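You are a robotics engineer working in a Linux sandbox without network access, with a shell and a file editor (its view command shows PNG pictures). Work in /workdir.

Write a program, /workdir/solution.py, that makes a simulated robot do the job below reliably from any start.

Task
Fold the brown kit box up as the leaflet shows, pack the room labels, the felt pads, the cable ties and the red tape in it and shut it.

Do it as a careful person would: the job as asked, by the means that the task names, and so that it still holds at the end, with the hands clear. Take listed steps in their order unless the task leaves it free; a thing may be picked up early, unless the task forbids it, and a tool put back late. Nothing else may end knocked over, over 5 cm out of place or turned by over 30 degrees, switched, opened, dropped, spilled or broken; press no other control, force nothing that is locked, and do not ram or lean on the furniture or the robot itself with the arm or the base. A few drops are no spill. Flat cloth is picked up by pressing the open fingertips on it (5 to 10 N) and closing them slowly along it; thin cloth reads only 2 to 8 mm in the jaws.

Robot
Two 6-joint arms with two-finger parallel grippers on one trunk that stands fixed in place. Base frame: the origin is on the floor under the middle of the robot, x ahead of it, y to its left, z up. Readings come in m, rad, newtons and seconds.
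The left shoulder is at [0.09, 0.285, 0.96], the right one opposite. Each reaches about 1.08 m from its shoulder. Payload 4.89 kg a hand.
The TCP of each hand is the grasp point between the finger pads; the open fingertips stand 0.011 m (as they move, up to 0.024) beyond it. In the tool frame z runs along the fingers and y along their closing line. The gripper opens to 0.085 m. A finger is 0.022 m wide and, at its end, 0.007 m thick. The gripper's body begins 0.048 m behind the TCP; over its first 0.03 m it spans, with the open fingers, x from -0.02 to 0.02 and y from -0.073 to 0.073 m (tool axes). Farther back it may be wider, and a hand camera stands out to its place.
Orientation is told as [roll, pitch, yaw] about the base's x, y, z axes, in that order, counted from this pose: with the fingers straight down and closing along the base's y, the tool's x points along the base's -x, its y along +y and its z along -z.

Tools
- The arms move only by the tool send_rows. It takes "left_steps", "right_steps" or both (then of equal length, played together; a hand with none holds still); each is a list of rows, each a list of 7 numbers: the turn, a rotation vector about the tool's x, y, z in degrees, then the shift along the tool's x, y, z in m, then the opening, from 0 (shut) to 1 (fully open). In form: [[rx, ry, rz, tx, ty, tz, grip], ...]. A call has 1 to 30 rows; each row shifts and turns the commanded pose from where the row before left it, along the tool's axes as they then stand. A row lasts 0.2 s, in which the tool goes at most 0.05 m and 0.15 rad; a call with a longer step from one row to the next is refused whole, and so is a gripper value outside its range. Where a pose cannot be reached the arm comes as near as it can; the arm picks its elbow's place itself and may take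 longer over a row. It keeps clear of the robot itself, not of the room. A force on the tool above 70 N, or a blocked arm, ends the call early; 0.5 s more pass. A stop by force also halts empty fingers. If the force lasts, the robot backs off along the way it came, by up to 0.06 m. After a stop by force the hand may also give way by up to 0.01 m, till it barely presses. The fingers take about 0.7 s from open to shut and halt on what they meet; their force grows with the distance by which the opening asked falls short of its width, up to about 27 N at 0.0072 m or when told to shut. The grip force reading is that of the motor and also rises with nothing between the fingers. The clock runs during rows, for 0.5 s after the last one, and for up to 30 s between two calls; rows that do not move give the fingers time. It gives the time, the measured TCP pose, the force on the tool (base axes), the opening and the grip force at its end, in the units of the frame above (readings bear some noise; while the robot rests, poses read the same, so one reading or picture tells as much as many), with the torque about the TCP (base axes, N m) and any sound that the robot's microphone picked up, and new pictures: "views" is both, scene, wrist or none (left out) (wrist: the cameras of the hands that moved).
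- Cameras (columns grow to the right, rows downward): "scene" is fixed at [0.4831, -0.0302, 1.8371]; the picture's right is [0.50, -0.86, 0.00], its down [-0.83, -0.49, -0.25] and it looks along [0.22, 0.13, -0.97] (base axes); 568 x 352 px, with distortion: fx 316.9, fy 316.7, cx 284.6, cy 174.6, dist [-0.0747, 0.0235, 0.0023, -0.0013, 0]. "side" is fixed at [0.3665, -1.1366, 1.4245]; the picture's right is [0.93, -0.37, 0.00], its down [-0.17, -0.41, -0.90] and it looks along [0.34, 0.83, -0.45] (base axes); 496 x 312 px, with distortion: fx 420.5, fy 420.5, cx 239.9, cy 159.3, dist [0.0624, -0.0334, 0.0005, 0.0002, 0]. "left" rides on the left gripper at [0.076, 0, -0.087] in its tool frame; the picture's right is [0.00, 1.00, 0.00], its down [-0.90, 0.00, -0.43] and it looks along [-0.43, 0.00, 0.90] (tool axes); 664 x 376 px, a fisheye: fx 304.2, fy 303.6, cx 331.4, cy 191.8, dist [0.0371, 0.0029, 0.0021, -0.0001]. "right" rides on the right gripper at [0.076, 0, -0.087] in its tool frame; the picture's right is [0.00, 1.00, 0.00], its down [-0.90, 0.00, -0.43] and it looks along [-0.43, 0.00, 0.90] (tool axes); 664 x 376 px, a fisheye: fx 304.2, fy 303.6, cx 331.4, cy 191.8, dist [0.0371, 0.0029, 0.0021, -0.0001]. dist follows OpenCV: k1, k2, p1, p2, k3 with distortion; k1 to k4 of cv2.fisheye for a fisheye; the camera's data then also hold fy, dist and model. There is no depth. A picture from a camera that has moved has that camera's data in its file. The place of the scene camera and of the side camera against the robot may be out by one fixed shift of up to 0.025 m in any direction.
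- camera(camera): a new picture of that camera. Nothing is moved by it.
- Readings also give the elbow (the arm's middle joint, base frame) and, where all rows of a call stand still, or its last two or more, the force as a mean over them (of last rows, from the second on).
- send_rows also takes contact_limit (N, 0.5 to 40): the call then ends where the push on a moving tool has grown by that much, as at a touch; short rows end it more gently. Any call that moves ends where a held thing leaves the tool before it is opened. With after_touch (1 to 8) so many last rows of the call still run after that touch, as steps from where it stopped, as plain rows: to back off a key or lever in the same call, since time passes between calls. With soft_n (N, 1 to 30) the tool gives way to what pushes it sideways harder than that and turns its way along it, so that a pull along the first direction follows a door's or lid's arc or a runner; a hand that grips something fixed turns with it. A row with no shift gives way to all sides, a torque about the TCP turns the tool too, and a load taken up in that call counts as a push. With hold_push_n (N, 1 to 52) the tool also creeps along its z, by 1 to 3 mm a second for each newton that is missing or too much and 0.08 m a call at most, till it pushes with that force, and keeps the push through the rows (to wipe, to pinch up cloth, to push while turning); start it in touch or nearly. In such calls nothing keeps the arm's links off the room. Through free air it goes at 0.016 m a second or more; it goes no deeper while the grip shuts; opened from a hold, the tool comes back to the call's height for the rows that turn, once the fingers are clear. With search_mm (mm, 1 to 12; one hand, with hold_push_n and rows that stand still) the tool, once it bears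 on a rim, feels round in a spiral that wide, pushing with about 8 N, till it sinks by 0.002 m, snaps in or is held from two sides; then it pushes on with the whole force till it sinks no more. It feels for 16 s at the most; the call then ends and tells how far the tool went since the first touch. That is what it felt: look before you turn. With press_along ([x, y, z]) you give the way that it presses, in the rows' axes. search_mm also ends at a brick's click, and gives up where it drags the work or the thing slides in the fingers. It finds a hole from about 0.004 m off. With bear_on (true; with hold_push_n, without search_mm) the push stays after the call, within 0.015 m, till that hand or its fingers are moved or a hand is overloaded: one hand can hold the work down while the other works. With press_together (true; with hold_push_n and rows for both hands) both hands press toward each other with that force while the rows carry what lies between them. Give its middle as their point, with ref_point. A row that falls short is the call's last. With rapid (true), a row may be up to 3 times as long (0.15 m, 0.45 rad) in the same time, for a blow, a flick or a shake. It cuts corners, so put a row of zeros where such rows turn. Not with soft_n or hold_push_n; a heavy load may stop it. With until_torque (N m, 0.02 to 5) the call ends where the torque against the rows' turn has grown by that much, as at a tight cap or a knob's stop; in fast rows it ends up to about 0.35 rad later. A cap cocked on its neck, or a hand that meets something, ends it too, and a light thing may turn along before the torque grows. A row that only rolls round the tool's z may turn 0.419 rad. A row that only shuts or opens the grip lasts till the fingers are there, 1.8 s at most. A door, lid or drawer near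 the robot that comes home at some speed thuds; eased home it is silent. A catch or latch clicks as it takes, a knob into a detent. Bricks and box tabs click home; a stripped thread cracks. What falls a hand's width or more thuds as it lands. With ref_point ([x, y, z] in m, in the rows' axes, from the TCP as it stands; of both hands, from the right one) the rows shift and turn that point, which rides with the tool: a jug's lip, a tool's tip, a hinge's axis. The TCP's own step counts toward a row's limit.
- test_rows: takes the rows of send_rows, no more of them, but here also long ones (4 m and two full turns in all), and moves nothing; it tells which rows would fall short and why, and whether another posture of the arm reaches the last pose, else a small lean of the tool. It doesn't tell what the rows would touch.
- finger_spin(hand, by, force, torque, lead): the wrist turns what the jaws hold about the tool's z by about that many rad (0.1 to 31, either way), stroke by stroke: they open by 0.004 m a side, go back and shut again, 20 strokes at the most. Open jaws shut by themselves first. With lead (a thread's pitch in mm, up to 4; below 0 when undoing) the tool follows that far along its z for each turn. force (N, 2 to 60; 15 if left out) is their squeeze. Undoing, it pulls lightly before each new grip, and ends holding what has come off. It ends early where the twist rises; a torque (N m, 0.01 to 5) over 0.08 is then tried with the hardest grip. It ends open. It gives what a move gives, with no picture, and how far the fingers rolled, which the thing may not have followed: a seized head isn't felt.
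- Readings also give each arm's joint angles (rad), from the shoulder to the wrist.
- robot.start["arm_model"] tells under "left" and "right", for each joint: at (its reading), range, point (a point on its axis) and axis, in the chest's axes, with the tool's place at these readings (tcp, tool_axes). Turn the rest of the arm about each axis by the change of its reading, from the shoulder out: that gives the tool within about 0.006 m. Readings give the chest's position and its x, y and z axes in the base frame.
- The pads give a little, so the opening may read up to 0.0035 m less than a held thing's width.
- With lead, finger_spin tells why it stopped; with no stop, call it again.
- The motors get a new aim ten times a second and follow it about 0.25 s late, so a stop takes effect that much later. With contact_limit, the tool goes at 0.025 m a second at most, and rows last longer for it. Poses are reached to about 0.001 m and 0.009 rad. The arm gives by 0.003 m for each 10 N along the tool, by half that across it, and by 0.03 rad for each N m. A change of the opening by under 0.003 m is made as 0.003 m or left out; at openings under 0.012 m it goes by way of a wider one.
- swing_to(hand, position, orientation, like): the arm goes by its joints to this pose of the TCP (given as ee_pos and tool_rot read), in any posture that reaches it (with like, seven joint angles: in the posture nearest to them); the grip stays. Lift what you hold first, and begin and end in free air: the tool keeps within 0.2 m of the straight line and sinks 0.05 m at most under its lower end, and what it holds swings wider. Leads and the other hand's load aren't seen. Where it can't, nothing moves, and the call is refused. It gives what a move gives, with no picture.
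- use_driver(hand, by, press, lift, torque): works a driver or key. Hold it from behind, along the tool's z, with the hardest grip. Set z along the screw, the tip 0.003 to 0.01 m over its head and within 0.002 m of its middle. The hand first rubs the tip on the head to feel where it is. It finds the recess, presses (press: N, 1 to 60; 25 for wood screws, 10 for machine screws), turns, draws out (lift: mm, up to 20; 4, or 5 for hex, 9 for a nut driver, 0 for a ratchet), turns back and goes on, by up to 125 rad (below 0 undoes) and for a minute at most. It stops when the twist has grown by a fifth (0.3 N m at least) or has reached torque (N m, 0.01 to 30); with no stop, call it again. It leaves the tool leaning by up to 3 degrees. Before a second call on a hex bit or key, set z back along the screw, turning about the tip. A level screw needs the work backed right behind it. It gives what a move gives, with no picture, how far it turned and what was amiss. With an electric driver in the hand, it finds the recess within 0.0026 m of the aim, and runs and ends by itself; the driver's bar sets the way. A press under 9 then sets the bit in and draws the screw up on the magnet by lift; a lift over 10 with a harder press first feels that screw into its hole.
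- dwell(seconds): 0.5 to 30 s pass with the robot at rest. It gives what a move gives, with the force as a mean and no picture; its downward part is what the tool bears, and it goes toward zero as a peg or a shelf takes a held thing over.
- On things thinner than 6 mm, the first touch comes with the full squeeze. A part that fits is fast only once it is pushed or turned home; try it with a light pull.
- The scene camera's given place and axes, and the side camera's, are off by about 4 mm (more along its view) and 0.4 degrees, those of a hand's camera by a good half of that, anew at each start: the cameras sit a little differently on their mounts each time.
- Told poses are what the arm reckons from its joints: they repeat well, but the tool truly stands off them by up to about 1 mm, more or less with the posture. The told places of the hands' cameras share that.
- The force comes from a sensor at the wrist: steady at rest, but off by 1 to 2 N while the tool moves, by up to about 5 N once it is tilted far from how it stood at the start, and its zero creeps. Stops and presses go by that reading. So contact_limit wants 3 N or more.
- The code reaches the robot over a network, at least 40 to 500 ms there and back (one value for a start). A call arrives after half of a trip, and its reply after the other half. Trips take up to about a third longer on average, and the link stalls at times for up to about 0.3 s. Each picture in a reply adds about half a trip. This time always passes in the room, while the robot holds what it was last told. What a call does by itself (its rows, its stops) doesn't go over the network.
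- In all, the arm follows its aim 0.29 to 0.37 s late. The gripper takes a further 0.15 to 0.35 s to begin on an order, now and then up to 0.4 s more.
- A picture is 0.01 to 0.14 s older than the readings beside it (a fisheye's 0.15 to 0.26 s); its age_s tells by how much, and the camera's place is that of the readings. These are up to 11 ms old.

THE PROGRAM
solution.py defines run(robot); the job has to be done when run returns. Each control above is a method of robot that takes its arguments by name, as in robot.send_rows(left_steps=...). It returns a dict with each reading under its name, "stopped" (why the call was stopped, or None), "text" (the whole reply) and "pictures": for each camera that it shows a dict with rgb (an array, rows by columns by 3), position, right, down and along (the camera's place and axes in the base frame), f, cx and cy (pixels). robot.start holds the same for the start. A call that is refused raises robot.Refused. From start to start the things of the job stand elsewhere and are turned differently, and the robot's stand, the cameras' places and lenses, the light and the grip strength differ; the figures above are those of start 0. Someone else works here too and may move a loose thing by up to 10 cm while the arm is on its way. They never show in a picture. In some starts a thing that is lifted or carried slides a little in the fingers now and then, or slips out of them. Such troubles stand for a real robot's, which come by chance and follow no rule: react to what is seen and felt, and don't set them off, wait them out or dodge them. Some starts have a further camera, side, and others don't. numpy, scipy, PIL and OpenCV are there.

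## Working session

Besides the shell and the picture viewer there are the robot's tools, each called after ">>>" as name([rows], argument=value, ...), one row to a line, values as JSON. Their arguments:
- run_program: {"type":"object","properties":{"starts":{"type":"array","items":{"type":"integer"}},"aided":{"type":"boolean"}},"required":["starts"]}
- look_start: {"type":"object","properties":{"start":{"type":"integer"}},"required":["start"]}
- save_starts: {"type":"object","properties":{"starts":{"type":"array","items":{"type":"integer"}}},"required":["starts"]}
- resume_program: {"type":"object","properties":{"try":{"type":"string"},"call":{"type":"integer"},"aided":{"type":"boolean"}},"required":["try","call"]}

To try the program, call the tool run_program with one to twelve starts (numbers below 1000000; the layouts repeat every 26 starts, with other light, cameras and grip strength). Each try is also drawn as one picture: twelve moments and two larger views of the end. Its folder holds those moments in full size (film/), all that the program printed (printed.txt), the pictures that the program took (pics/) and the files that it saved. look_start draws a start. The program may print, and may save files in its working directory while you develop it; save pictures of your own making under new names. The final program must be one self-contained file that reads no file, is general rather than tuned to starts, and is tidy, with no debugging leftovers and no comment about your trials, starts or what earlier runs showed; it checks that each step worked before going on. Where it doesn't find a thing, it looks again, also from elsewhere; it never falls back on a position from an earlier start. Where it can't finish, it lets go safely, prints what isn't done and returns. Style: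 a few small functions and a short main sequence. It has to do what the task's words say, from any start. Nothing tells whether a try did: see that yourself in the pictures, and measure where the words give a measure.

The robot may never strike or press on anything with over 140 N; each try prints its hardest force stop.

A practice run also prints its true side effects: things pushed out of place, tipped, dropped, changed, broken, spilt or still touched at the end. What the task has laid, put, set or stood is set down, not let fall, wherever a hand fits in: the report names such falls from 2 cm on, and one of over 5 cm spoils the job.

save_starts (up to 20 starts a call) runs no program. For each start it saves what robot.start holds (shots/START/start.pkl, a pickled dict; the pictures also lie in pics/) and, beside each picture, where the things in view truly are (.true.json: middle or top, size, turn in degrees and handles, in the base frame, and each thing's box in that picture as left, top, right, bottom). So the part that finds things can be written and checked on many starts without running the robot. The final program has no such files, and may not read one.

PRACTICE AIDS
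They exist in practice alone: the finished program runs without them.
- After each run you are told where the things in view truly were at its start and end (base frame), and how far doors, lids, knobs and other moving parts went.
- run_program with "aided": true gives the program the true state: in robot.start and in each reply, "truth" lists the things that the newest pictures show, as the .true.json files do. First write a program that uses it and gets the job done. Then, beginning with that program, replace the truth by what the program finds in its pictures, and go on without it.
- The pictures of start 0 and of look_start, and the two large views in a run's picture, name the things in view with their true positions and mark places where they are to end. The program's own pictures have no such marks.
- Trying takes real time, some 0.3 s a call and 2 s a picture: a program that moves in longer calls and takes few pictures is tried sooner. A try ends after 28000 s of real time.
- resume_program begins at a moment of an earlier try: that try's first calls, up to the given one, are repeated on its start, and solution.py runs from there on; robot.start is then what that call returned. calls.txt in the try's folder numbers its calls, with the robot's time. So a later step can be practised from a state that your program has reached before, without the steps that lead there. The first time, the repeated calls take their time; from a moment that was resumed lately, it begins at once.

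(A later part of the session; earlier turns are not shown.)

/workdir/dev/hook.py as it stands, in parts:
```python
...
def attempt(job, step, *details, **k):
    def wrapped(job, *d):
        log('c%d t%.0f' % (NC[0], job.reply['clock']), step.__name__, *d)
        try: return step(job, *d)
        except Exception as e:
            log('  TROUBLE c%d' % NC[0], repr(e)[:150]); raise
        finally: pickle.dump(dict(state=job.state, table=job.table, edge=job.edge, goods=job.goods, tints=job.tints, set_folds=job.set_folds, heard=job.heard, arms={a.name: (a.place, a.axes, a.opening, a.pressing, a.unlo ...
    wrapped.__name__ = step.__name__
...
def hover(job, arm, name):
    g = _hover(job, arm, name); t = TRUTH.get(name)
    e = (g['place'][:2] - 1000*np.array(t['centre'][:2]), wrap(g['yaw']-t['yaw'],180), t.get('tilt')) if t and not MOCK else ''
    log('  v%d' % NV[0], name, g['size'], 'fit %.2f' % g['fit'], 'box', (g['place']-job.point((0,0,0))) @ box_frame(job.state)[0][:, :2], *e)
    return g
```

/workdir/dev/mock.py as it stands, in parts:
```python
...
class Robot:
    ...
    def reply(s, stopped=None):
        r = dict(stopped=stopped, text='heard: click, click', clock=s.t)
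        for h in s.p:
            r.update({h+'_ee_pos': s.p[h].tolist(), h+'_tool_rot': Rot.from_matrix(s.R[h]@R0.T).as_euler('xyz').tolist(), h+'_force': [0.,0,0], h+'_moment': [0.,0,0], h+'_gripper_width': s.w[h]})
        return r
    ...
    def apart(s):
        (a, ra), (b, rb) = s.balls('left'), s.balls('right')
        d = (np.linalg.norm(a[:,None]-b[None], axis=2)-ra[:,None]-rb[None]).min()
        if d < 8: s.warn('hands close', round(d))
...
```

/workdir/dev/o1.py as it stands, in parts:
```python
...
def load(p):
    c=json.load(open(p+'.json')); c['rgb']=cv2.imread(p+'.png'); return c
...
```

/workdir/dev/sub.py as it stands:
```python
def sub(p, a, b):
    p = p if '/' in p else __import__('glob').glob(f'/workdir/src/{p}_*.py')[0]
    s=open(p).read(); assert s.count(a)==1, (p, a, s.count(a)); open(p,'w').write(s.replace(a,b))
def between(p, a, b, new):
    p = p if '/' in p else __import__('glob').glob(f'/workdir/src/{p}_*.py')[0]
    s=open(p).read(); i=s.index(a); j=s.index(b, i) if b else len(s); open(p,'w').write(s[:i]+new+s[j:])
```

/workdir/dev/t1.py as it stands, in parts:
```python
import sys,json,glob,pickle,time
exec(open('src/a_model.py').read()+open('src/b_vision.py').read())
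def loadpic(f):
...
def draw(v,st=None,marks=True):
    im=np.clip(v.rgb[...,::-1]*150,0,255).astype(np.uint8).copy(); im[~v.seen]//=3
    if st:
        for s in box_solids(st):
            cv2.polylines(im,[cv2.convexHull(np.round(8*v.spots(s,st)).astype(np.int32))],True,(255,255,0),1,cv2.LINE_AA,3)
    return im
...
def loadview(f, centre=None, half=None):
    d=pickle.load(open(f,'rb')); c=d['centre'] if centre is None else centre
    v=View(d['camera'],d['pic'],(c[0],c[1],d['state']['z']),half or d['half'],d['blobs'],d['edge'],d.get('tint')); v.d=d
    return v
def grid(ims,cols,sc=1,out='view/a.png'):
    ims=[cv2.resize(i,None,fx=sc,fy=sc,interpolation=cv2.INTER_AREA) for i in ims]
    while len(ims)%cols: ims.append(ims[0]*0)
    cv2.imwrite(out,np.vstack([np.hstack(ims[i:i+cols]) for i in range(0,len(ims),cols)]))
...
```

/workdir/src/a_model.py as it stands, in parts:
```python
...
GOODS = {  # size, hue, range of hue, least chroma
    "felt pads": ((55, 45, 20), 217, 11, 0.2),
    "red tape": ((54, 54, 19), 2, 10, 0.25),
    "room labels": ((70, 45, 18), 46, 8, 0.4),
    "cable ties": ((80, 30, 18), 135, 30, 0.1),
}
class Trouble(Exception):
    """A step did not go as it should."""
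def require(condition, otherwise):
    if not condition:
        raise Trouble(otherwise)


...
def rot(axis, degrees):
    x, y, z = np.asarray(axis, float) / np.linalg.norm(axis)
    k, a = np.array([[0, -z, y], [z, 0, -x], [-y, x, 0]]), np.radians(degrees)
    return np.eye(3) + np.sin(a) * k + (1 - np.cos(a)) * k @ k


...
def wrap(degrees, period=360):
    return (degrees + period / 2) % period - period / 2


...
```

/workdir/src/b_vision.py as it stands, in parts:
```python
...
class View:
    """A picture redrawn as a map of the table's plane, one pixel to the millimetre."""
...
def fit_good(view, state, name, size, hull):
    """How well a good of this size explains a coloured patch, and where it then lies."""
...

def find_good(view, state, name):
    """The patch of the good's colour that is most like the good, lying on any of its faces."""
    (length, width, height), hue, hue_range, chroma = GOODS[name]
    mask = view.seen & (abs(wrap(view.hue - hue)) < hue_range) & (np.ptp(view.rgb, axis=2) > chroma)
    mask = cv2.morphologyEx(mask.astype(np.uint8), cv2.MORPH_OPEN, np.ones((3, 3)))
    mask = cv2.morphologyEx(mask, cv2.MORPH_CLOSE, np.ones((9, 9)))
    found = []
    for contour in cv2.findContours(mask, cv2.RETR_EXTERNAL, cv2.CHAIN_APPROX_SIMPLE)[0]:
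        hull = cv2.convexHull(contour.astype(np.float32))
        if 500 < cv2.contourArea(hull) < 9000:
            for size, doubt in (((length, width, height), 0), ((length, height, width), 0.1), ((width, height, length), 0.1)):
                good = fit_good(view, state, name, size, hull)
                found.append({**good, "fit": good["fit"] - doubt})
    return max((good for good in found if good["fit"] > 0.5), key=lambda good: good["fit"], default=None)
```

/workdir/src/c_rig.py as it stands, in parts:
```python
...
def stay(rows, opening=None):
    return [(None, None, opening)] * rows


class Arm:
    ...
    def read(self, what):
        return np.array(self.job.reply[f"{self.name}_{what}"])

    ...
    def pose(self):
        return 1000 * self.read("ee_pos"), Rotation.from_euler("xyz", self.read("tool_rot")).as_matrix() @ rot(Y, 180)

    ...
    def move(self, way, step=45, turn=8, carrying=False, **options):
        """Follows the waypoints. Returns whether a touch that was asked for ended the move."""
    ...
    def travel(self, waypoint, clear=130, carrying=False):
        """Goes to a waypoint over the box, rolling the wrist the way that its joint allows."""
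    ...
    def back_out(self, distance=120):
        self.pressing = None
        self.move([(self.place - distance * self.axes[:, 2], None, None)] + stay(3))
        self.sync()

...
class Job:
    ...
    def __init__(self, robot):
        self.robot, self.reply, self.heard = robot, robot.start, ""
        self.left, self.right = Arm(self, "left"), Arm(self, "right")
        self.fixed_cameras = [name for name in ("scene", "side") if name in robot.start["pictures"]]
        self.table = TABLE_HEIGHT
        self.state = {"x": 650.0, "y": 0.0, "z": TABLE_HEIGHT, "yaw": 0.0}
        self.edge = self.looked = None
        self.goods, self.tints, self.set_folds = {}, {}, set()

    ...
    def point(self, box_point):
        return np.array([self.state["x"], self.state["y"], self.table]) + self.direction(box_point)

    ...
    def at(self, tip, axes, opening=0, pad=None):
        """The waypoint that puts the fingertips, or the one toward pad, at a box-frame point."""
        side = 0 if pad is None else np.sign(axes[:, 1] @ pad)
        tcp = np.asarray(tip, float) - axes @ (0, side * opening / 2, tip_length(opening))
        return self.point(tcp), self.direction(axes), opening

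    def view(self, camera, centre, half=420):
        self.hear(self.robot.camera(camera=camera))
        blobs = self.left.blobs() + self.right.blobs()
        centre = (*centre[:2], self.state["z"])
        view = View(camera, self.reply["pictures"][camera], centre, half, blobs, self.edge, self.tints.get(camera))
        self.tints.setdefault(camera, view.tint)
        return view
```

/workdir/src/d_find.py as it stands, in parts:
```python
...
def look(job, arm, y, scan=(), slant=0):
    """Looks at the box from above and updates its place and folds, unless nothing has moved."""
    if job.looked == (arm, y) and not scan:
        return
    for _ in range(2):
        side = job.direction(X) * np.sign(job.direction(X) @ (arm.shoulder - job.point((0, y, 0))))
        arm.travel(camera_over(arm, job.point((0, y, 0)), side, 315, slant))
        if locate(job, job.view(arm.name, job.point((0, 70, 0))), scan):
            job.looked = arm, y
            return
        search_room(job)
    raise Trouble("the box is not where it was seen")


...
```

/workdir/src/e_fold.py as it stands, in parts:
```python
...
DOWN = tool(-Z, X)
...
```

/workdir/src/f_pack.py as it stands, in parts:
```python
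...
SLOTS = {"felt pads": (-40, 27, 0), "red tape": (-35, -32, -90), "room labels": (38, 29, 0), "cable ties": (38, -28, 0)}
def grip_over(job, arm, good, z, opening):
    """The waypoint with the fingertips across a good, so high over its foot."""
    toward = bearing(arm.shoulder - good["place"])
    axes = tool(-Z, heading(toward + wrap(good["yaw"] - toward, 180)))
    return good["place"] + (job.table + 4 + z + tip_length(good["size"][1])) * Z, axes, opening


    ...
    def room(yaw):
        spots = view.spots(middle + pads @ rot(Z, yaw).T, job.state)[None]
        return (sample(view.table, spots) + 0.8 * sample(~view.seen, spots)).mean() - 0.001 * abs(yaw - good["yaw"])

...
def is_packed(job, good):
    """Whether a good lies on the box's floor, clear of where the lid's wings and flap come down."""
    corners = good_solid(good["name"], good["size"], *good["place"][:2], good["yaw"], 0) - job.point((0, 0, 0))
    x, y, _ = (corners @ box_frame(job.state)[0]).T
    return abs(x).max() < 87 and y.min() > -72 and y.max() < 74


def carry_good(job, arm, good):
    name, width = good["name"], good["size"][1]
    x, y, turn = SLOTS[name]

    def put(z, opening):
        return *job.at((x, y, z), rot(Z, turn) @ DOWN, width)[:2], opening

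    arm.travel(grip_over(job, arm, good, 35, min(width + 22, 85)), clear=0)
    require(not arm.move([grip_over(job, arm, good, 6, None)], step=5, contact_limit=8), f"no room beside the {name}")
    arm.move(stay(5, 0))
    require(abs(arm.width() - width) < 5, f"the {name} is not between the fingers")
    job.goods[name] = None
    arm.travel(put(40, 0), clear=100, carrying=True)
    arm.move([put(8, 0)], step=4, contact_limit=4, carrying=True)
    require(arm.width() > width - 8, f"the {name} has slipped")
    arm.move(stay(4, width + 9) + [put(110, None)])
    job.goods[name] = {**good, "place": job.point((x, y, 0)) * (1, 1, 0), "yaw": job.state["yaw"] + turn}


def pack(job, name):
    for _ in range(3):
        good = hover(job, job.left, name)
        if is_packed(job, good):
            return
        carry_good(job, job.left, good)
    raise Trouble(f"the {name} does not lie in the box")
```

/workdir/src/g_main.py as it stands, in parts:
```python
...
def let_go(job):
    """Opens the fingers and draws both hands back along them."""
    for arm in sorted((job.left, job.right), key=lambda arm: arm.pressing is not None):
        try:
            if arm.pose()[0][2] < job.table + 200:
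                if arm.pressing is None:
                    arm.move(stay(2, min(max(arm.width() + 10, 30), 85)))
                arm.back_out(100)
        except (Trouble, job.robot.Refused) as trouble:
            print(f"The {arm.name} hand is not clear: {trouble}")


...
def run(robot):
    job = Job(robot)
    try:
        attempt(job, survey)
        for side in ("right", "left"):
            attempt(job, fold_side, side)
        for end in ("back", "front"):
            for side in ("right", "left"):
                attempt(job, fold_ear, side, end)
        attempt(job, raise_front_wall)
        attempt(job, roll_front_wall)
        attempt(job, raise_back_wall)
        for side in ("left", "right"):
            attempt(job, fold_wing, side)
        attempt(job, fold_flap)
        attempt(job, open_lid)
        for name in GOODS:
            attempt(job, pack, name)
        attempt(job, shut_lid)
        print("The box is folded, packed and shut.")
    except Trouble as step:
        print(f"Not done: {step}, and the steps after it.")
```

```bash
cd /workdir; cat > /tmp/a.py <<'E'
exec(open('dev/t1.py').read())
ims=[]
for n in range(43,54):
    view=loadview('runs/046_start116/v%03d.pkl'%n); g=find_good(view, view.d['state'], 'cable ties')
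    print(n, view.camera, np.array(view.d['centre']), view.d['half'], g and (round(g['fit'],2), g['place'], g['size']))
    if g: 
        im=draw(view); cv2.circle(im,tuple((g['place'][:2]-view.corner).astype(int)),40,(0,0,255),2); ims.append(cv2.resize(im,(440,440)))
grid(ims[-3:],3)
E
python3 /tmp/a.py; grep -n "" runs/046_start116/calls.txt | sed -n 299,304p | cut -c1-200
python3 - <<'E'
import json,glob,numpy as np
for k in range(26):
    T={}
    for f in glob.glob(f'/workdir/shots/{k}/pics/*.true.json'):
        for t in json.load(open(f))['things']: T[t['name']]=t
    print(k, ' '.join('%s(%d,%d)'%(n.split()[-1],1000*t['centre'][0],1000*t['centre'][1]) for n,t in T.items() if 'centre' in t and not n.startswith('brown kit box ')))
E
```

```text
43 left [727.6 279.  740.7] 420 (np.float64(0.63), array([692. , -12.1,   0. ]), (80, 30, 18))
44 left [692.  -12.1   0. ] 220 None
45 left [727.6 279.  740.7] 420 (np.float64(0.64), array([691.5, -12.1,   0. ]), (80, 30, 18))
46 left [691.5 -12.1   0. ] 220 None
47 left [727.6 279.  740.7] 420 (np.float64(0.63), array([693.4, -12.3,   0. ]), (80, 30, 18))
48 left [693.4 -12.3   0. ] 220 None
49 left [727.6 279.  740.7] 420 (np.float64(0.64), array([693.3, -12.2,   0. ]), (80, 30, 18))
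50 left [693.3 -12.2   0. ] 220 None
51 left [727.6 279.  740.7] 420 (np.float64(0.64), array([692.1, -12.2,   0. ]), (80, 30, 18))
52 left [692.1 -12.2   0. ] 220 None
53 left [727.6 279.  740.7] 420 (np.float64(0.63), array([692.1, -11.9,   0. ]), (80, 30, 18))
299:299 812.2 s send_rows
300:300 812.3 s camera
301:301 815.5 s send_rows
302:302 817.0 s send_rows
303:303 818.0 s send_rows
304:304 821.5 s send_rows
0 box(773,-65) labels(895,310) pads(828,255) ties(700,295) tape(767,320) tray(800,285)
1 box(831,5) labels(890,394) pads(821,341) ties(694,386) tape(762,408)
2 box(763,-87) labels(864,357) pads(803,295) ties(672,322) tape(736,353) tray(772,322)
3 box(459,-620) labels(696,-392) pads(694,-305) ties(804,-229) tape(782,-297)
4 box(788,-102) labels(889,337) pads(816,289) ties(693,341) tape(762,359)
5 box(816,22) labels(870,344) pads(804,287) ties(676,324) tape(742,351) tray(776,317)
6 box(823,-36) labels(702,484) pads(765,425) ties(743,293) tape(709,356) tray(739,393)
7 box(796,-54) labels(878,352) pads(810,298) ties(683,341) tape(751,364) tray(783,329)
8 box(805,-23) labels(895,310) pads(828,255) ties(700,295) tape(767,320)
9 box(829,-36) labels(869,396) pads(799,345) ties(674,392) tape(742,413) tray(773,377)
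10 box(830,-28) labels(879,352) pads(820,288) ties(688,312) tape(751,345) tray(788,315)
11 box(822,-130) labels(859,338) pads(795,279) ties(665,313) tape(731,341)
12 box(803,38) labels(792,481) pads(844,412) ties(799,285) tape(776,353)
13 box(791,53) labels(933,397) pads(869,338) ties(739,371) tape(804,399) tray(839,366)
14 box(792,-118) labels(895,310) pads(828,255) ties(700,295) tape(767,320) tray(800,285)
15 box(767,-38) labels(883,338) pads(822,277) ties(691,306) tape(755,337) tray(791,305)
16 box(788,-33) labels(777,510) pads(815,432) ties(746,317) tape(738,388) tray(779,412)
17 box(784,-31) labels(853,402) pads(792,340) ties(660,366) tape(724,398) tray(761,367)
18 box(810,-44) labels(853,346) pads(793,284) ties(661,308) tape(725,341) tray(761,310)
19 box(746,-49) labels(885,350) pads(817,296) ties(690,337) tape(757,361) tray(790,326)
20 box(779,16) labels(895,410) pads(828,355) ties(700,395) tape(767,420) tray(800,385)
21 box(765,47) labels(913,394) pads(855,330) ties(722,352) tape(785,386)
22 box(796,-82) labels(895,310) pads(828,255) ties(700,295) tape(767,320) tray(800,285)
23 box(811,-90) labels(895,310) pads(828,255) ties(700,295) tape(767,320) tray(800,285)
24 box(464,-622) labels(810,-403) pads(724,-402) ties(652,-289) tape(719,-313)
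25 box(808,-68) labels(781,250) pads(714,305) ties(729,439) tape(766,378) tray(738,339)
```

View /workdir/view/a.png

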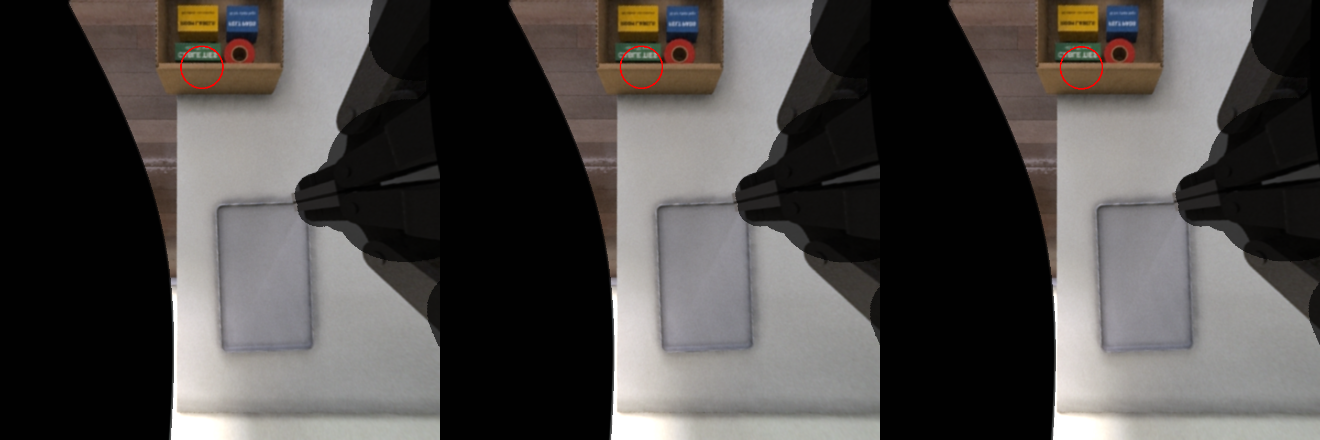

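```bash
cd /workdir; ls runs/046_start116/film; cat runs/046_start116/printed.txt | cut -c1-400; python3 -c "
import pickle,numpy as np
for n in (258,284,301,323,340):
    d=pickle.load(open('runs/046_start116/job%d.pkl'%n,'rb')); print(n, d['arms']['left'][:3], d['goods']['cable ties'])
d=pickle.load(open('shots/12/start.pkl','rb')); m=d['arm_model']['left']; print({k:v for k,v in m.items() if k in('range','at','point','axis')})
"
```

```text
00_0s.png
01_28s.png
02_54s.png
03_96s.png
04_128s.png
05_196s.png
06_261s.png
07_371s.png
08_461s.png
09_651s.png
10_764s.png
11_891s.png
pack cable ties: the cable ties can't be seen
pack cable ties: stopped in row 11 (left hand): the arm was blocked (forearm on something outside); the commanded pose is now the measured one
The left hand is not clear: stopped in row 2 (left hand): the arm was blocked (forearm on something outside); the commanded pose is now the measured one
pack cable ties: the cable ties can't be seen
pack cable ties: stopped in row 11 (left hand): the arm was blocked (forearm on something outside); the commanded pose is now the measured one
The left hand is not clear: stopped in row 2 (left hand): the arm was blocked; the commanded pose is now the measured one
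Not done: pack cable ties, and the steps after it.
258 (array([693.3, -72.1, 880.8]), array([[-9.99870003e-01, -1.59993173e-02,  1.99974267e-03],
       [-1.59992853e-02,  9.99872003e-01,  3.19986134e-05],
       [-1.99999867e-03,  0.00000000e+00, -9.99998000e-01]]), 69) {'name': 'cable ties', 'fit': np.float64(0.9320197956858229), 'place': array([798.04442479, 284.1278537 ,   0.        ]), 'yaw': np.float64(180.96896867495758), 'size': (80, 30, 18)}
284 (array([693.4, -11.9, 883. ]), array([[-0.999975  , -0.00500997, -0.00498991],
       [-0.00499992,  0.99998545, -0.00202497],
       [ 0.00499998, -0.00199997, -0.9999855 ]]), 54) None
301 (array([708.4, 494.1, 919.5]), array([[-0.62001912, -0.78296287, -0.05045225],
       [-0.78292882,  0.62160659, -0.02505411],
       [ 0.05097789,  0.02396649, -0.99841217]]), 54) None
323 (array([692.7, -11.3, 883.8]), array([[-0.999975  , -0.00500997, -0.00498991],
       [-0.00499992,  0.99998545, -0.00202497],
       [ 0.00499998, -0.00199997, -0.9999855 ]]), 54) None
340 (array([709. , 495.9, 922. ]), array([[-0.64322448, -0.7634736 , -0.05805458],
       [-0.76397875,  0.64499789, -0.01772532],
       [ 0.05097789,  0.03295111, -0.99815604]]), 54) None
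{'at': [-0.48468, -0.11414, 0.0, 1.84673, 1.73189, 1.56957, -0.48555], 'range': [[-2.96706, 2.96706], [-1.65806, 1.95477], [0.0, 0.0], [0.03491, 2.86234], [-1.15192, 4.76475], [-2.96706, 2.96706], [-3.05433, 3.05433]], 'point': [[0.06, 0.42, 0.0], [0.1243, 0.2979, 0.0], [0.1243, 0.2979, 0.0], [0.0204, 0.3912, 0.4222], [0.3627, 0.5715, 0.3591], [0.4219, 0.4592, 0.3591], [0.5104, 0.5056, 0.2591]], 'axis': [[0.0, 0.0, -1.0], [-0.466, 0.8848, 0.0], [0.0, 0.0, 0.0], [-0.466, 0.8848, 0.0], [0.466, -0.8848, 0.0], [0.8848, 0.466, -0.0006], [0.0, 0.0013, 1.0]]}
```

View /workdir/runs/046_start116/film.png

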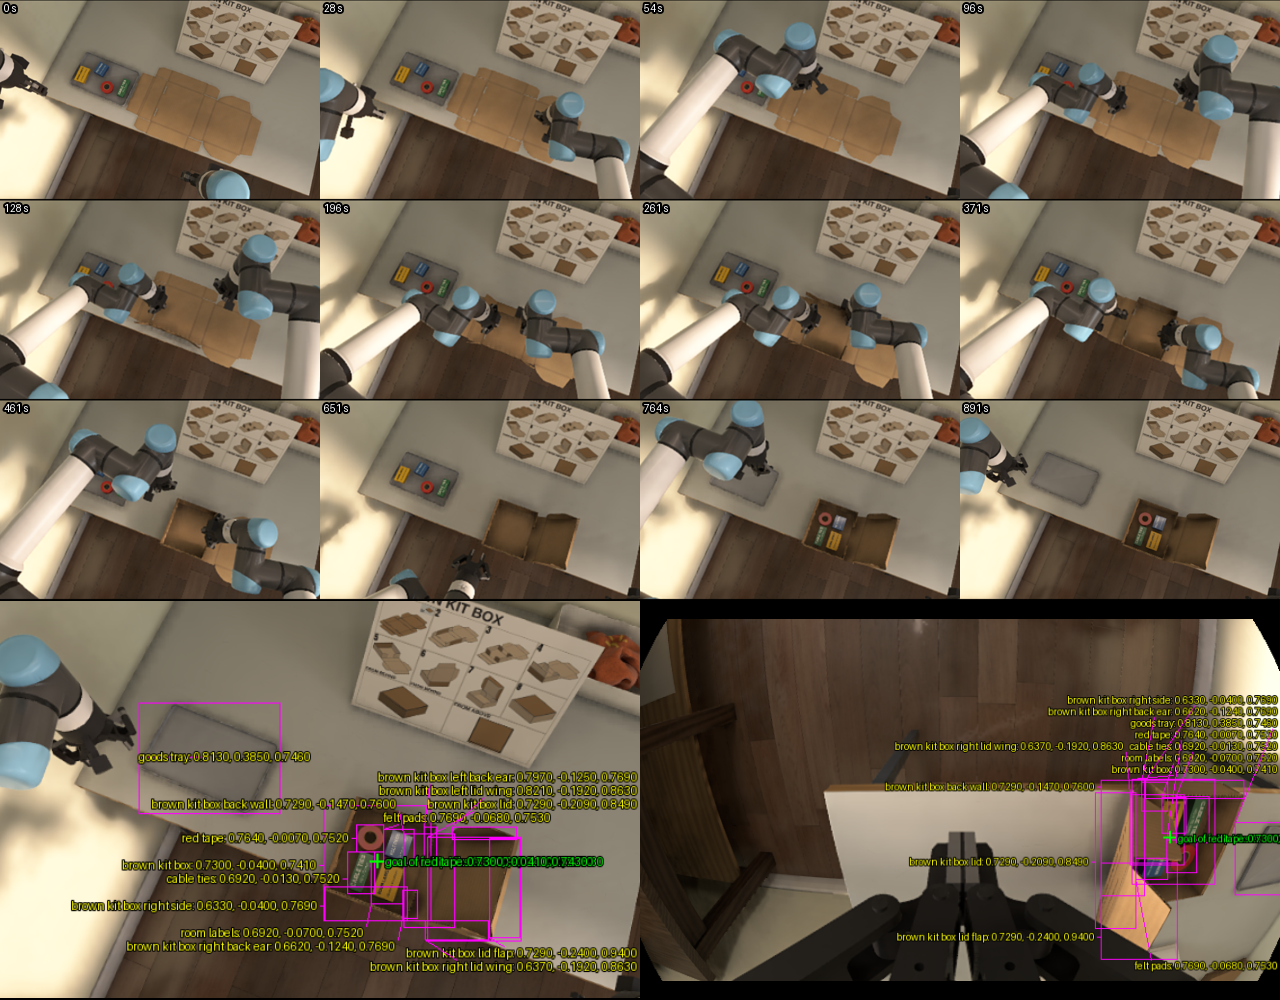

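```bash
cd /workdir; cat dev/sub.py; cat > /tmp/e.py <<'E'
exec(open('dev/sub.py').read())
sub('a','''    "room labels": ((70, 45, 18), 46, 8, 0.4),
    "cable ties": ((80, 30, 18), 135, 30, 0.1),''','''    "room labels": ((70, 45, 18), 45, 9, 0.4),
    "cable ties": ((80, 30, 18), 135, 30, 0.06),''')
s=open('src/b_vision.py').read()
s=s[:s.index('def find_good(')]+'''def colour_patches(view, hue, hue_range, least_chroma):
    """Convex outlines of the patches of a colour, also of those that print or glare cuts apart."""
    chroma = np.ptp(view.rgb, axis=2)
    mask = view.seen & (abs(wrap(view.hue - hue)) < hue_range) & (chroma > np.maximum(least_chroma, 0.17 * view.rgb.max(2)))
    mask = cv2.morphologyEx(mask.astype(np.uint8), cv2.MORPH_OPEN, np.ones((3, 3)))
    for gap in (9, 31):
        joined = cv2.morphologyEx(mask, cv2.MORPH_CLOSE, np.ones((gap, gap)))
        for contour in cv2.findContours(joined, cv2.RETR_EXTERNAL, cv2.CHAIN_APPROX_SIMPLE)[0]:
            hull = cv2.convexHull(contour.astype(np.float32))
            if 500 < cv2.contourArea(hull) < 9000:
                yield hull


def find_good(view, state, name):
    """The patch of the good's colour that is most like the good, lying on any of its faces."""
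    (length, width, height), *colour = GOODS[name]
    found = []
    for hull in colour_patches(view, *colour):
        for size, doubt in (((length, width, height), 0), ((length, height, width), 0.1), ((width, height, length), 0.1)):
            good = fit_good(view, state, name, size, hull)
            if good["fit"] - doubt > 0.55 and np.hypot(*(good["place"][:2] - (state["x"], state["y"]))) < 660:
                found.append({**good, "fit": good["fit"] - doubt})
    return max(found, key=lambda good: good["fit"], default=None)
'''
open('src/b_vision.py','w').write(s)
E
python3 /tmp/e.py
cat > dev/gtest.py <<'E'
exec(open('dev/t1.py').read())
from multiprocessing import Pool
def one(f):
    dd=pickle.load(open(f,'rb')); out=[]
    if not dd['truth'] or dd['clock']<600 and dd['camera']!='scene' or not dd['edge'] and dd['camera']!='scene': return out
    view=loadview(f); s=dict(view.d['state'])
    t=view.d['truth']['brown kit box']; s.update(x=1000*t['centre'][0],y=1000*t['centre'][1])
    for nm in GOODS:
        t=view.d['truth'].get(nm)
        if not t: continue
        p=1000*np.array(t['centre']); g=find_good(view,s,nm)
        own=dd['half']==220 and np.linalg.norm(p[:2]-np.array(dd['centre'][:2]))<15
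        e=None if g is None else np.linalg.norm(g['place'][:2]-p[:2])
        out.append((f,dd['camera'],nm,own,e,g and g['fit'],g and g['size'],g and g['place']))
    return out
fs=sorted(f for a in sys.argv[1:] for f in glob.glob('runs/%s*/v*.pkl'%a))
with Pool(4) as P: R=sum(P.map(one,fs),[])
own=[r for r in R if r[3]]
print(len(R),len(own),'own: worst',max(r[4] or 0 for r in own),'least fit',min(r[5] or 0 for r in own))
for r in R:
    if r[3] and (r[4] is None or r[4]>4 or r[5]<0.8) or r[4] is not None and r[4]>40 or r[1]=='scene' and r[4] is None: print(r)
E
nproc; time python3 dev/gtest.py 045 046
```

```text
def sub(p, a, b):
    p = p if '/' in p else __import__('glob').glob(f'/workdir/src/{p}_*.py')[0]
    s=open(p).read(); assert s.count(a)==1, (p, a, s.count(a)); open(p,'w').write(s.replace(a,b))
def between(p, a, b, new):
    p = p if '/' in p else __import__('glob').glob(f'/workdir/src/{p}_*.py')[0]
    s=open(p).read(); i=s.index(a); j=s.index(b, i) if b else len(s); open(p,'w').write(s[:i]+new+s[j:])
2
936 121 own: worst 3.2186743710680563 least fit 0
('runs/045_start109/v001.pkl', 'scene', 'cable ties', False, None, None, None, None)
('runs/046_start108/v037.pkl', 'left', 'cable ties', np.True_, None, None, None, None)
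('runs/046_start108/v038.pkl', 'left', 'cable ties', np.True_, None, None, None, None)
('runs/046_start108/v039.pkl', 'left', 'cable ties', np.True_, None, None, None, None)
('runs/046_start115/v037.pkl', 'left', 'cable ties', np.True_, None, None, None, None)
('runs/046_start115/v038.pkl', 'left', 'cable ties', np.True_, None, None, None, None)
('runs/046_start116/v061.pkl', 'left', 'cable ties', np.True_, None, None, None, None)
real	1m53.427s
user	3m19.743s
sys	0m8.930s
```

```bash
cd /workdir; cat > /tmp/a.py <<'E'
exec(open('dev/t1.py').read())
ims=[]
for f in ('046_start108/v037','046_start115/v037','046_start116/v061'):
    view=loadview('runs/%s.pkl'%f); name='cable ties'
    _, hue, hue_range, least = GOODS[name]; chroma=np.ptp(view.rgb, axis=2)
    mask = view.seen & (abs(wrap(view.hue - hue)) < hue_range) & (chroma > np.maximum(least, 0.17 * view.rgb.max(2)))
    ims+=[draw(view), np.dstack([mask]*3).astype(np.uint8)*255]
    print([cv2.contourArea(h) for h in colour_patches(view,hue,hue_range,least)], view.rgb[220,190:250:6]*100)
grid(ims,6,0.5)
grid(ims[0::2]+ims[1::2],3,1)
E
python3 /tmp/a.py | cut -c1-100 | tr '\n' ' '
```

```text
[1102.0, 1102.0] [[ 61.9  67.9  61.6]  [ 89.7  94.2  91. ]  [121.8 128.1 136.2]  [120.4 127.  133.1]  [106.2 114.1 115.1]  [ 98.4 108.7 107.2]  [103.7 112.9 114.1]  [ 68.3  84.2  72.3]  [ 98.8 111.8 113. ]  [ 96.5 108.7 107.5]] [1161.0, 1161.0] [[ 36.5  46.   39.1]  [ 61.5  67.4  62.8]  [ 93.3  97.6  95.9]  [109.1 113.8 113.2]  [ 92.   98.5  95.2]  [ 81.7  91.   84.4]  [ 81.   92.   85.2]  [ 78.3  90.3  82.3]  [ 65.6  82.   69.3]  [ 69.4  86.7  74.4]] [1151.5, 663.5, 1151.5, 663.5] [[ 51.9  57.4  51.7]  [ 64.7  69.   63.9]  [ 91.3  92.5  91.1]  [ 99.1  99.9  98.9]  [107.2 108.7 108. ]  [ 80.8  86.   81.7]  [ 97.   98.9  96.4]  [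 57.   69.4  59.6]  [ 97.1 102.7 100.5]  [ 99.1 103.5 101.6]] 
```

View /workdir/view/a.png

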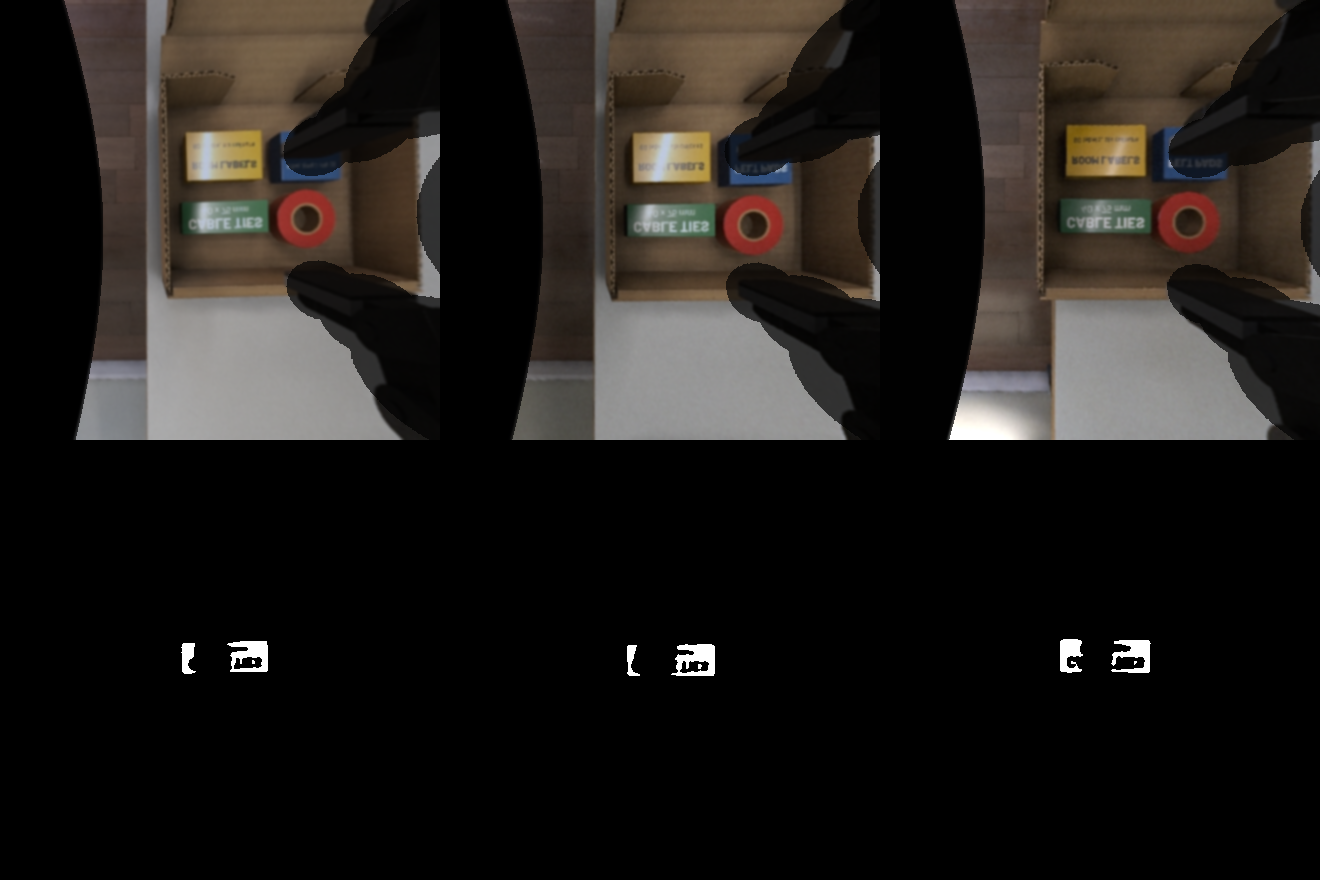

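```bash
cd /workdir; cat > /tmp/e.py <<'E'
exec(open('dev/sub.py').read())
sub('b','for gap in (9, 31):','for gap in (9, 31, 61):')
between('f','def carry_good(',None,'''def carry_good(job, arm, good):
    """Takes a good to its place in the box. Returns whether the fingers had room to take it."""
    name, width = good["name"], good["size"][1]
    x, y, turn = SLOTS[name]

    def put(z, opening):
        return *job.at((x, y, z), rot(Z, turn) @ DOWN, width)[:2], opening

    arm.travel(grip_over(job, arm, good, 70, min(width + 22, 85)), clear=0)
    if arm.move([grip_over(job, arm, good, 6, None)], step=5, contact_limit=8):
        return False
    arm.move(stay(5, 0))
    require(abs(arm.width() - width) < 5, f"the {name} is not between the fingers")
    job.goods[name] = None
    job.lifted.add(name)
    arm.travel(put(40, 0), clear=100, carrying=True)
    arm.move([put(8, 0)], step=4, contact_limit=4, carrying=True)
    require(arm.width() > width - 8, f"the {name} has slipped")
    arm.move(stay(4, width + 9) + [put(110, None)])
    job.goods[name] = {**good, "place": job.point((x, y, 0)) * (1, 1, 0), "yaw": job.state["yaw"] + turn}
    return True


def nudge_good(job, arm, good):
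    """Slides a good out of a tight place, with the fingertips pressed on its top."""
    arm.travel(grip_over(job, arm, {**good, "yaw": good["yaw"] + 90}, 70, 30), clear=0)
    require(arm.move([(arm.place - 70 * Z, None, None)], step=4, contact_limit=3), f"the {good['name']} was not felt")
    way = (job.point((0, 0, 0)) - good["place"]) * (1, 1, 0)
    start = arm.place - Z
    arm.move([(start, None, None), (start + 22 * way / np.linalg.norm(way), None, None)] + stay(1), step=5)
    arm.back_out()


def pack(job, name):
    """A good that has slipped into the box is taken up again and set down, if the fingers have room."""
    for _ in range(5):
        good = hover(job, job.left, name)
        if is_packed(job, good) and name not in job.lifted:
            return
        if not carry_good(job, job.left, good) and not is_packed(job, good):
            nudge_good(job, job.left, good)
        job.lifted.discard(name)
    raise Trouble(f"the {name} does not lie in the box")


def check_goods(job):
    """Sees once more, box and goods in one picture, that all lie inside."""
    for _ in range(3):
        view = look(job, job.left, 0)
        job.goods = {name: find_good(view, job.state, name) for name in GOODS}
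        doubtful = [name for name, good in job.goods.items() if not (good and is_packed(job, good))]
        for name in doubtful:
            pack(job, name)
        if not doubtful:
            return
''')
sub('c','self.goods, self.tints, self.set_folds = {}, {}, set()','self.goods, self.tints, self.set_folds, self.lifted = {}, {}, set(), set()')
sub('d','''    if job.looked == (arm, y) and not scan:
        return
''','''    if job.looked == (arm, y) and not scan:
        return None
''')
E
python3 /tmp/e.py; grep -n "looked" src/*.py
```

```text
src/c_rig.py:73:        self.job.looked = None
src/c_rig.py:145:        self.edge = self.looked = None
src/d_find.py:44:    if job.looked == (arm, y) and not scan:
src/d_find.py:50:            job.looked = arm, y
```

```bash
cd /workdir; cat > /tmp/e.py <<'E'
exec(open('dev/sub.py').read())
sub('d','''        return None
''','''        return
''')
sub('c','self.edge = self.looked = None','self.edge = self.looked = self.last_view = None')
sub('c','''        view = View(camera, self.reply["pictures"][camera], centre, half, blobs, self.edge, self.tints.get(camera))
        self.tints.setdefault(camera, view.tint)
        return view
''','''        self.last_view = View(camera, self.reply["pictures"][camera], centre, half, blobs, self.edge, self.tints.get(camera))
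        self.tints.setdefault(camera, self.last_view.tint)
        return self.last_view
''')
sub('f','''        view = look(job, job.left, 0)
        job.goods = {name: find_good(view, job.state, name) for name in GOODS}''','''        look(job, job.left, -100)
        job.goods = {name: find_good(job.last_view, job.state, name) for name in GOODS}''')
sub('g','''    """Opens the fingers and draws both hands back along them."""''','''    """Sets down what is carried, opens the fingers and draws both hands back along them."""''')
sub('g','''            if arm.pose()[0][2] < job.table + 200:
''','''            if arm.opening == 0 and arm.width() > 15:
                arm.move([(np.array([*arm.place[:2], job.table + 25]), None, None)], step=4, contact_limit=4)
            if arm.pose()[0][2] < job.table + 200:
''')
sub('g','''        attempt(job, shut_lid)''','''        attempt(job, check_goods)
        attempt(job, shut_lid)''')
sub('dev/hook.py',"set_folds=job.set_folds,","set_folds=job.set_folds, lifted=job.lifted,")
E
python3 /tmp/e.py; dev/mk; python3 dev/mock.py 13 | tail -5
```

```text
The box is folded, packed and shut.
mock done: t=745 calls=241 pics=39
```

>>> run_program(starts=[117,119,120,121,122,123,124,125,126,127,129,142], aided=true)

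```text
start 117: the program ran to its end; ended at 901 s after 332 calls; force stops 1, the hardest at 75 N; side effects: none; picture: runs/047_start117/film.png
truly, at the start (base frame, m): brown kit box middle [0.791, 0.053, 0.741], turned 160.0 degrees; room labels middle [0.933, 0.397, 0.753], turned -84.0 degrees; brown kit box inside top [0.791, 0.052, 0.743], turned 160.0 degrees; felt pads middle [0.869, 0.338, 0.754], turned -92.0 degrees; cable ties middle [0.739, 0.371, 0.753], turned -85.0 degrees; red tape middle [0.804, 0.399, 0.753], turned -87.0 degrees; brown kit box right lid wing middle [0.607, -0.121, 0.741], turned to 0.0 degrees (shut 90.0, open 0.0); brown kit box right back ear middle [0.636, -0.01, 0.741], turned to 0.0 degrees (shut 90.0, open 0.0); brown kit box lid middle [0.715, -0.157, 0.741], turned to -0.0 degrees (shut 90.0, open 0.0); brown kit box lid flap middle [0.68, -0.255, 0.741], turned to 0.0 degrees (shut 90.0, open 0.0); brown kit box back wall middle [0.752, -0.054, 0.741], turned to -0.0 degrees (shut 90.0, open 0.0); brown kit box right side middle [0.675, 0.096, 0.741], turned to -0.0 degrees (shut 90.0, open 0.0); brown kit box right front ear middle [0.713, 0.201, 0.741], turned to -0.0 degrees (shut 90.0, open 0.0); brown kit box left lid wing middle [0.821, -0.198, 0.741], turned to 0.0 degrees (shut 90.0, open 0.0); brown kit box left back ear middle [0.869, -0.095, 0.741], turned to 0.0 degrees (shut 90.0, open 0.0); goods tray middle [0.839, 0.366, 0.746], turned -87.0 degrees
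truly, at the end (base frame, m): brown kit box middle [0.846, -0.067, 0.741], turned 161.0 degrees; room labels middle [0.794, -0.079, 0.752], turned -18.0 degrees; brown kit box inside top [0.846, -0.069, 0.743], turned 161.0 degrees; felt pads middle [0.869, -0.101, 0.753], turned -18.0 degrees; cable ties middle [0.81, -0.022, 0.752], turned -18.0 degrees; red tape middle [0.878, -0.038, 0.752], turned 111.0 degrees; brown kit box right lid wing middle [0.759, -0.04, 0.799], turned to 91.9 degrees (shut 90.0, open 0.0); brown kit box right side middle [0.756, -0.036, 0.769], turned to 91.4 degrees (shut 90.0, open 0.0); brown kit box right front ear middle [0.81, 0.033, 0.768], turned to 89.6 degrees (shut 90.0, open 0.0); brown kit box lid flap middle [0.87, 0.002, 0.819], turned to 90.6 degrees (shut 90.0, open 0.0); brown kit box wall top middle [0.873, 0.012, 0.796], turned to 93.7 degrees (shut 90.0, open 0.0); brown kit box inner wall middle [0.872, 0.009, 0.769], turned to 85.6 degrees (shut 90.0, open 0.0); brown kit box front wall middle [0.874, 0.015, 0.769], turned to 89.5 degrees (shut 90.0, open 0.0); brown kit box lid middle [0.843, -0.078, 0.819], turned to 77.6 degrees (shut 90.0, open 0.0); brown kit box right back ear middle [0.757, -0.125, 0.768], turned to 89.5 degrees (shut 90.0, open 0.0); brown kit box back wall middle [0.818, -0.151, 0.769], turned to 86.3 degrees (shut 90.0, open 0.0)
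truly, parts that move: brown kit box right lid wing turns from 90 (shut) to 0 (open) degrees: 0 at the start, 0 to 153.2 on the way, 91.9 at the end; brown kit box right back ear turns from 90 (shut) to 0 (open) degrees: 0 at the start, -27.9 to 146 on the way, 89.5 at the end; brown kit box lid turns from 90 (shut) to 0 (open) degrees: -0 at the start, -1.5 to 79.4 on the way, 77.6 at the end; brown kit box lid flap turns from 90 (shut) to 0 (open) degrees: 0 at the start, -1.3 to 104.3 on the way, 90.6 at the end; brown kit box back wall turns from 90 (shut) to 0 (open) degrees: -0 at the start, -0 to 90.5 on the way, 86.3 at the end; brown kit box right side turns from 90 (shut) to 0 (open) degrees: -0 at the start, -0 to 146.8 on the way, 91.4 at the end; brown kit box right front ear turns from 90 (shut) to 0 (open) degrees: -0 at the start, -27.9 to 147.6 on the way, 89.6 at the end; brown kit box left lid wing turns from 90 (shut) to 0 (open) degrees: 0 at the start, 0 to 152.2 on the way, 90.5 at the end
shut lid: stopped in row 13 (left hand): the force on the tool passed its limit at 75 N (the readings are from after the stop); the commanded pose is now the measured one
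shut lid: the front wall is not between the fingers
shut lid: the front wall is not between the fingers
shut lid: the front wall is not between the fingers
Not done: shut lid, and the steps after it.

start 119: the program ran to its end; ended at 1007 s after 339 calls; force stops 1, the hardest at 70 N; side effects: none; picture: runs/047_start119/film.png
truly, at the start (base frame, m): brown kit box middle [0.767, -0.038, 0.741], turned -162.0 degrees; room labels middle [0.883, 0.338, 0.753], turned -82.0 degrees; brown kit box inside top [0.768, -0.039, 0.743], turned -162.0 degrees; felt pads middle [0.822, 0.277, 0.754], turned -90.0 degrees; cable ties middle [0.691, 0.306, 0.753], turned -83.0 degrees; red tape middle [0.755, 0.337, 0.753], turned -85.0 degrees; brown kit box right side middle [0.649, -0.075, 0.741], turned to 0.0 degrees (shut 90.0, open 0.0); brown kit box right back ear middle [0.683, -0.183, 0.741], turned to 0.0 degrees (shut 90.0, open 0.0); brown kit box right front ear middle [0.615, 0.032, 0.741], turned to -0.0 degrees (shut 90.0, open 0.0); brown kit box right lid wing middle [0.728, -0.288, 0.741], turned to 0.0 degrees (shut 90.0, open 0.0)
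truly, at the end (base frame, m): brown kit box middle [0.718, -0.038, 0.741], turned 179.0 degrees; room labels middle [0.678, -0.068, 0.752], turned 0.0 degrees; brown kit box inside top [0.718, -0.04, 0.743], turned 179.0 degrees; felt pads middle [0.758, -0.066, 0.753], turned 0.0 degrees; cable ties middle [0.678, -0.011, 0.752], turned 0.0 degrees; red tape middle [0.754, -0.005, 0.752], turned 138.0 degrees; brown kit box right lid wing middle [0.626, -0.041, 0.775], turned to 90.6 degrees (shut 90.0, open 0.0); brown kit box wall top middle [0.719, 0.045, 0.797], turned to 89.4 degrees (shut 90.0, open 0.0); brown kit box right side middle [0.621, -0.037, 0.769], turned to 89.5 degrees (shut 90.0, open 0.0); brown kit box lid middle [0.718, -0.045, 0.796], turned to 92.5 degrees (shut 90.0, open 0.0); brown kit box right front ear middle [0.651, 0.046, 0.769], turned to 89.6 degrees (shut 90.0, open 0.0); brown kit box lid flap middle [0.719, 0.037, 0.773], turned to 86.1 degrees (shut 90.0, open 0.0); brown kit box inner wall middle [0.719, 0.042, 0.769], turned to 91.0 degrees (shut 90.0, open 0.0); brown kit box front wall middle [0.719, 0.049, 0.769], turned to 89.5 degrees (shut 90.0, open 0.0); brown kit box right back ear middle [0.649, -0.121, 0.769], turned to 89.5 degrees (shut 90.0, open 0.0); brown kit box back wall middle [0.717, -0.126, 0.769], turned to 87.7 degrees (shut 90.0, open 0.0)
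truly, parts that move: brown kit box right side turns from 90 (shut) to 0 (open) degrees: 0 at the start, 0 to 146.8 on the way, 89.5 at the end; brown kit box right back ear turns from 90 (shut) to 0 (open) degrees: 0 at the start, -27.9 to 147 on the way, 89.5 at the end; brown kit box right front ear turns from 90 (shut) to 0 (open) degrees: -0 at the start, -27.9 to 147 on the way, 89.6 at the end; brown kit box right lid wing turns from 90 (shut) to 0 (open) degrees: 0 at the start, 0 to 153.2 on the way, 90.6 at the end; brown kit box inner wall turns from 90 (shut) to 0 (open) degrees: -0 at the start, -0 to 124.2 on the way, 91 at the end; brown kit box wall top turns from 90 (shut) to 0 (open) degrees: -0 at the start, -1.1 to 94.5 on the way, 89.4 at the end; brown kit box front wall turns from 90 (shut) to 0 (open) degrees: -0 at the start, -0.1 to 90.9 on the way, 89.5 at the end; brown kit box lid flap turns from 90 (shut) to 0 (open) degrees: 0 at the start, -1.5 to 104.5 on the way, 86.1 at the end
roll front wall: stopped in row 2 (right hand): the force on the tool passed its limit at 70 N (the readings are from after the stop); the commanded pose is now the measured one
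The box is folded, packed and shut.

start 120: the program ran to its end; ended at 695 s after 247 calls; force stops 0; side effects: none; picture: runs/047_start120/film.png
truly, at the start (base frame, m): brown kit box middle [0.788, -0.033, 0.741], turned 164.0 degrees; room labels middle [0.777, 0.51, 0.753], turned -10.0 degrees; brown kit box inside top [0.787, -0.034, 0.743], turned 164.0 degrees; felt pads middle [0.815, 0.432, 0.754], turned -18.0 degrees; cable ties middle [0.746, 0.317, 0.753], turned -11.0 degrees; red tape middle [0.738, 0.388, 0.753], turned -13.0 degrees; brown kit box right back ear middle [0.637, -0.106, 0.741], turned to 0.0 degrees (shut 90.0, open 0.0); brown kit box right side middle [0.669, 0.002, 0.741], turned to -0.0 degrees (shut 90.0, open 0.0); goods tray middle [0.779, 0.412, 0.746], turned -13.0 degrees; brown kit box right lid wing middle [0.615, -0.218, 0.741], turned to 0.0 degrees (shut 90.0, open 0.0); brown kit box right front ear middle [0.701, 0.11, 0.741], turned to -0.0 degrees (shut 90.0, open 0.0); brown kit box back wall middle [0.756, -0.142, 0.741], turned to -0.0 degrees (shut 90.0, open 0.0); brown kit box lid middle [0.725, -0.247, 0.741], turned to -0.0 degrees (shut 90.0, open 0.0); brown kit box front wall middle [0.82, 0.077, 0.741], turned to -0.0 degrees (shut 90.0, open 0.0); brown kit box wall top middle [0.829, 0.106, 0.741], turned to -0.0 degrees (shut 90.0, open 0.0)
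truly, at the end (base frame, m): brown kit box middle [0.736, -0.049, 0.741], turned 178.0 degrees; room labels middle [0.777, 0.51, 0.753], turned -10.0 degrees; brown kit box inside top [0.736, -0.05, 0.743], turned 178.0 degrees; felt pads middle [0.775, -0.077, 0.753], turned -2.0 degrees; cable ties middle [0.746, 0.317, 0.753], turned -11.0 degrees; red tape middle [0.772, -0.018, 0.752], turned -149.0 degrees; brown kit box lid flap middle [0.73, -0.247, 0.94], turned to 58.3 degrees (shut 90.0, open 0.0); brown kit box right lid wing middle [0.64, -0.198, 0.863], turned to 90.9 degrees (shut 90.0, open 0.0); brown kit box lid middle [0.731, -0.217, 0.849], turned to 17.2 degrees (shut 90.0, open 0.0); goods tray middle [0.779, 0.412, 0.746], turned -13.0 degrees; brown kit box left lid wing middle [0.823, -0.203, 0.863], turned to 90.8 degrees (shut 90.0, open 0.0); brown kit box right back ear middle [0.666, -0.131, 0.769], turned to 87.6 degrees (shut 90.0, open 0.0); brown kit box back wall middle [0.733, -0.156, 0.76], turned to 42.5 degrees (shut 90.0, open 0.0); brown kit box left back ear middle [0.801, -0.135, 0.769], turned to 86.8 degrees (shut 90.0, open 0.0); brown kit box right side middle [0.639, -0.046, 0.769], turned to 89.1 degrees (shut 90.0, open 0.0)
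truly, parts that move: brown kit box right back ear turns from 90 (shut) to 0 (open) degrees: 0 at the start, -27.9 to 147 on the way, 87.6 at the end; brown kit box right side turns from 90 (shut) to 0 (open) degrees: -0 at the start, -0 to 146.7 on the way, 89.1 at the end; brown kit box right lid wing turns from 90 (shut) to 0 (open) degrees: 0 at the start, 0 to 152.4 on the way, 90.9 at the end; brown kit box right front ear turns from 90 (shut) to 0 (open) degrees: -0 at the start, -27.9 to 147.4 on the way, 89.6 at the end; brown kit box back wall turns from 90 (shut) to 0 (open) degrees: -0 at the start, -0 to 84 on the way, 42.5 at the end; brown kit box lid turns from 90 (shut) to 0 (open) degrees: -0 at the start, -1 to 36.9 on the way, 17.2 at the end; brown kit box front wall turns from 90 (shut) to 0 (open) degrees: -0 at the start, -0.1 to 90.7 on the way, 89.5 at the end; brown kit box wall top turns from 90 (shut) to 0 (open) degrees: -0 at the start, -2.1 to 90.9 on the way, 84.8 at the end
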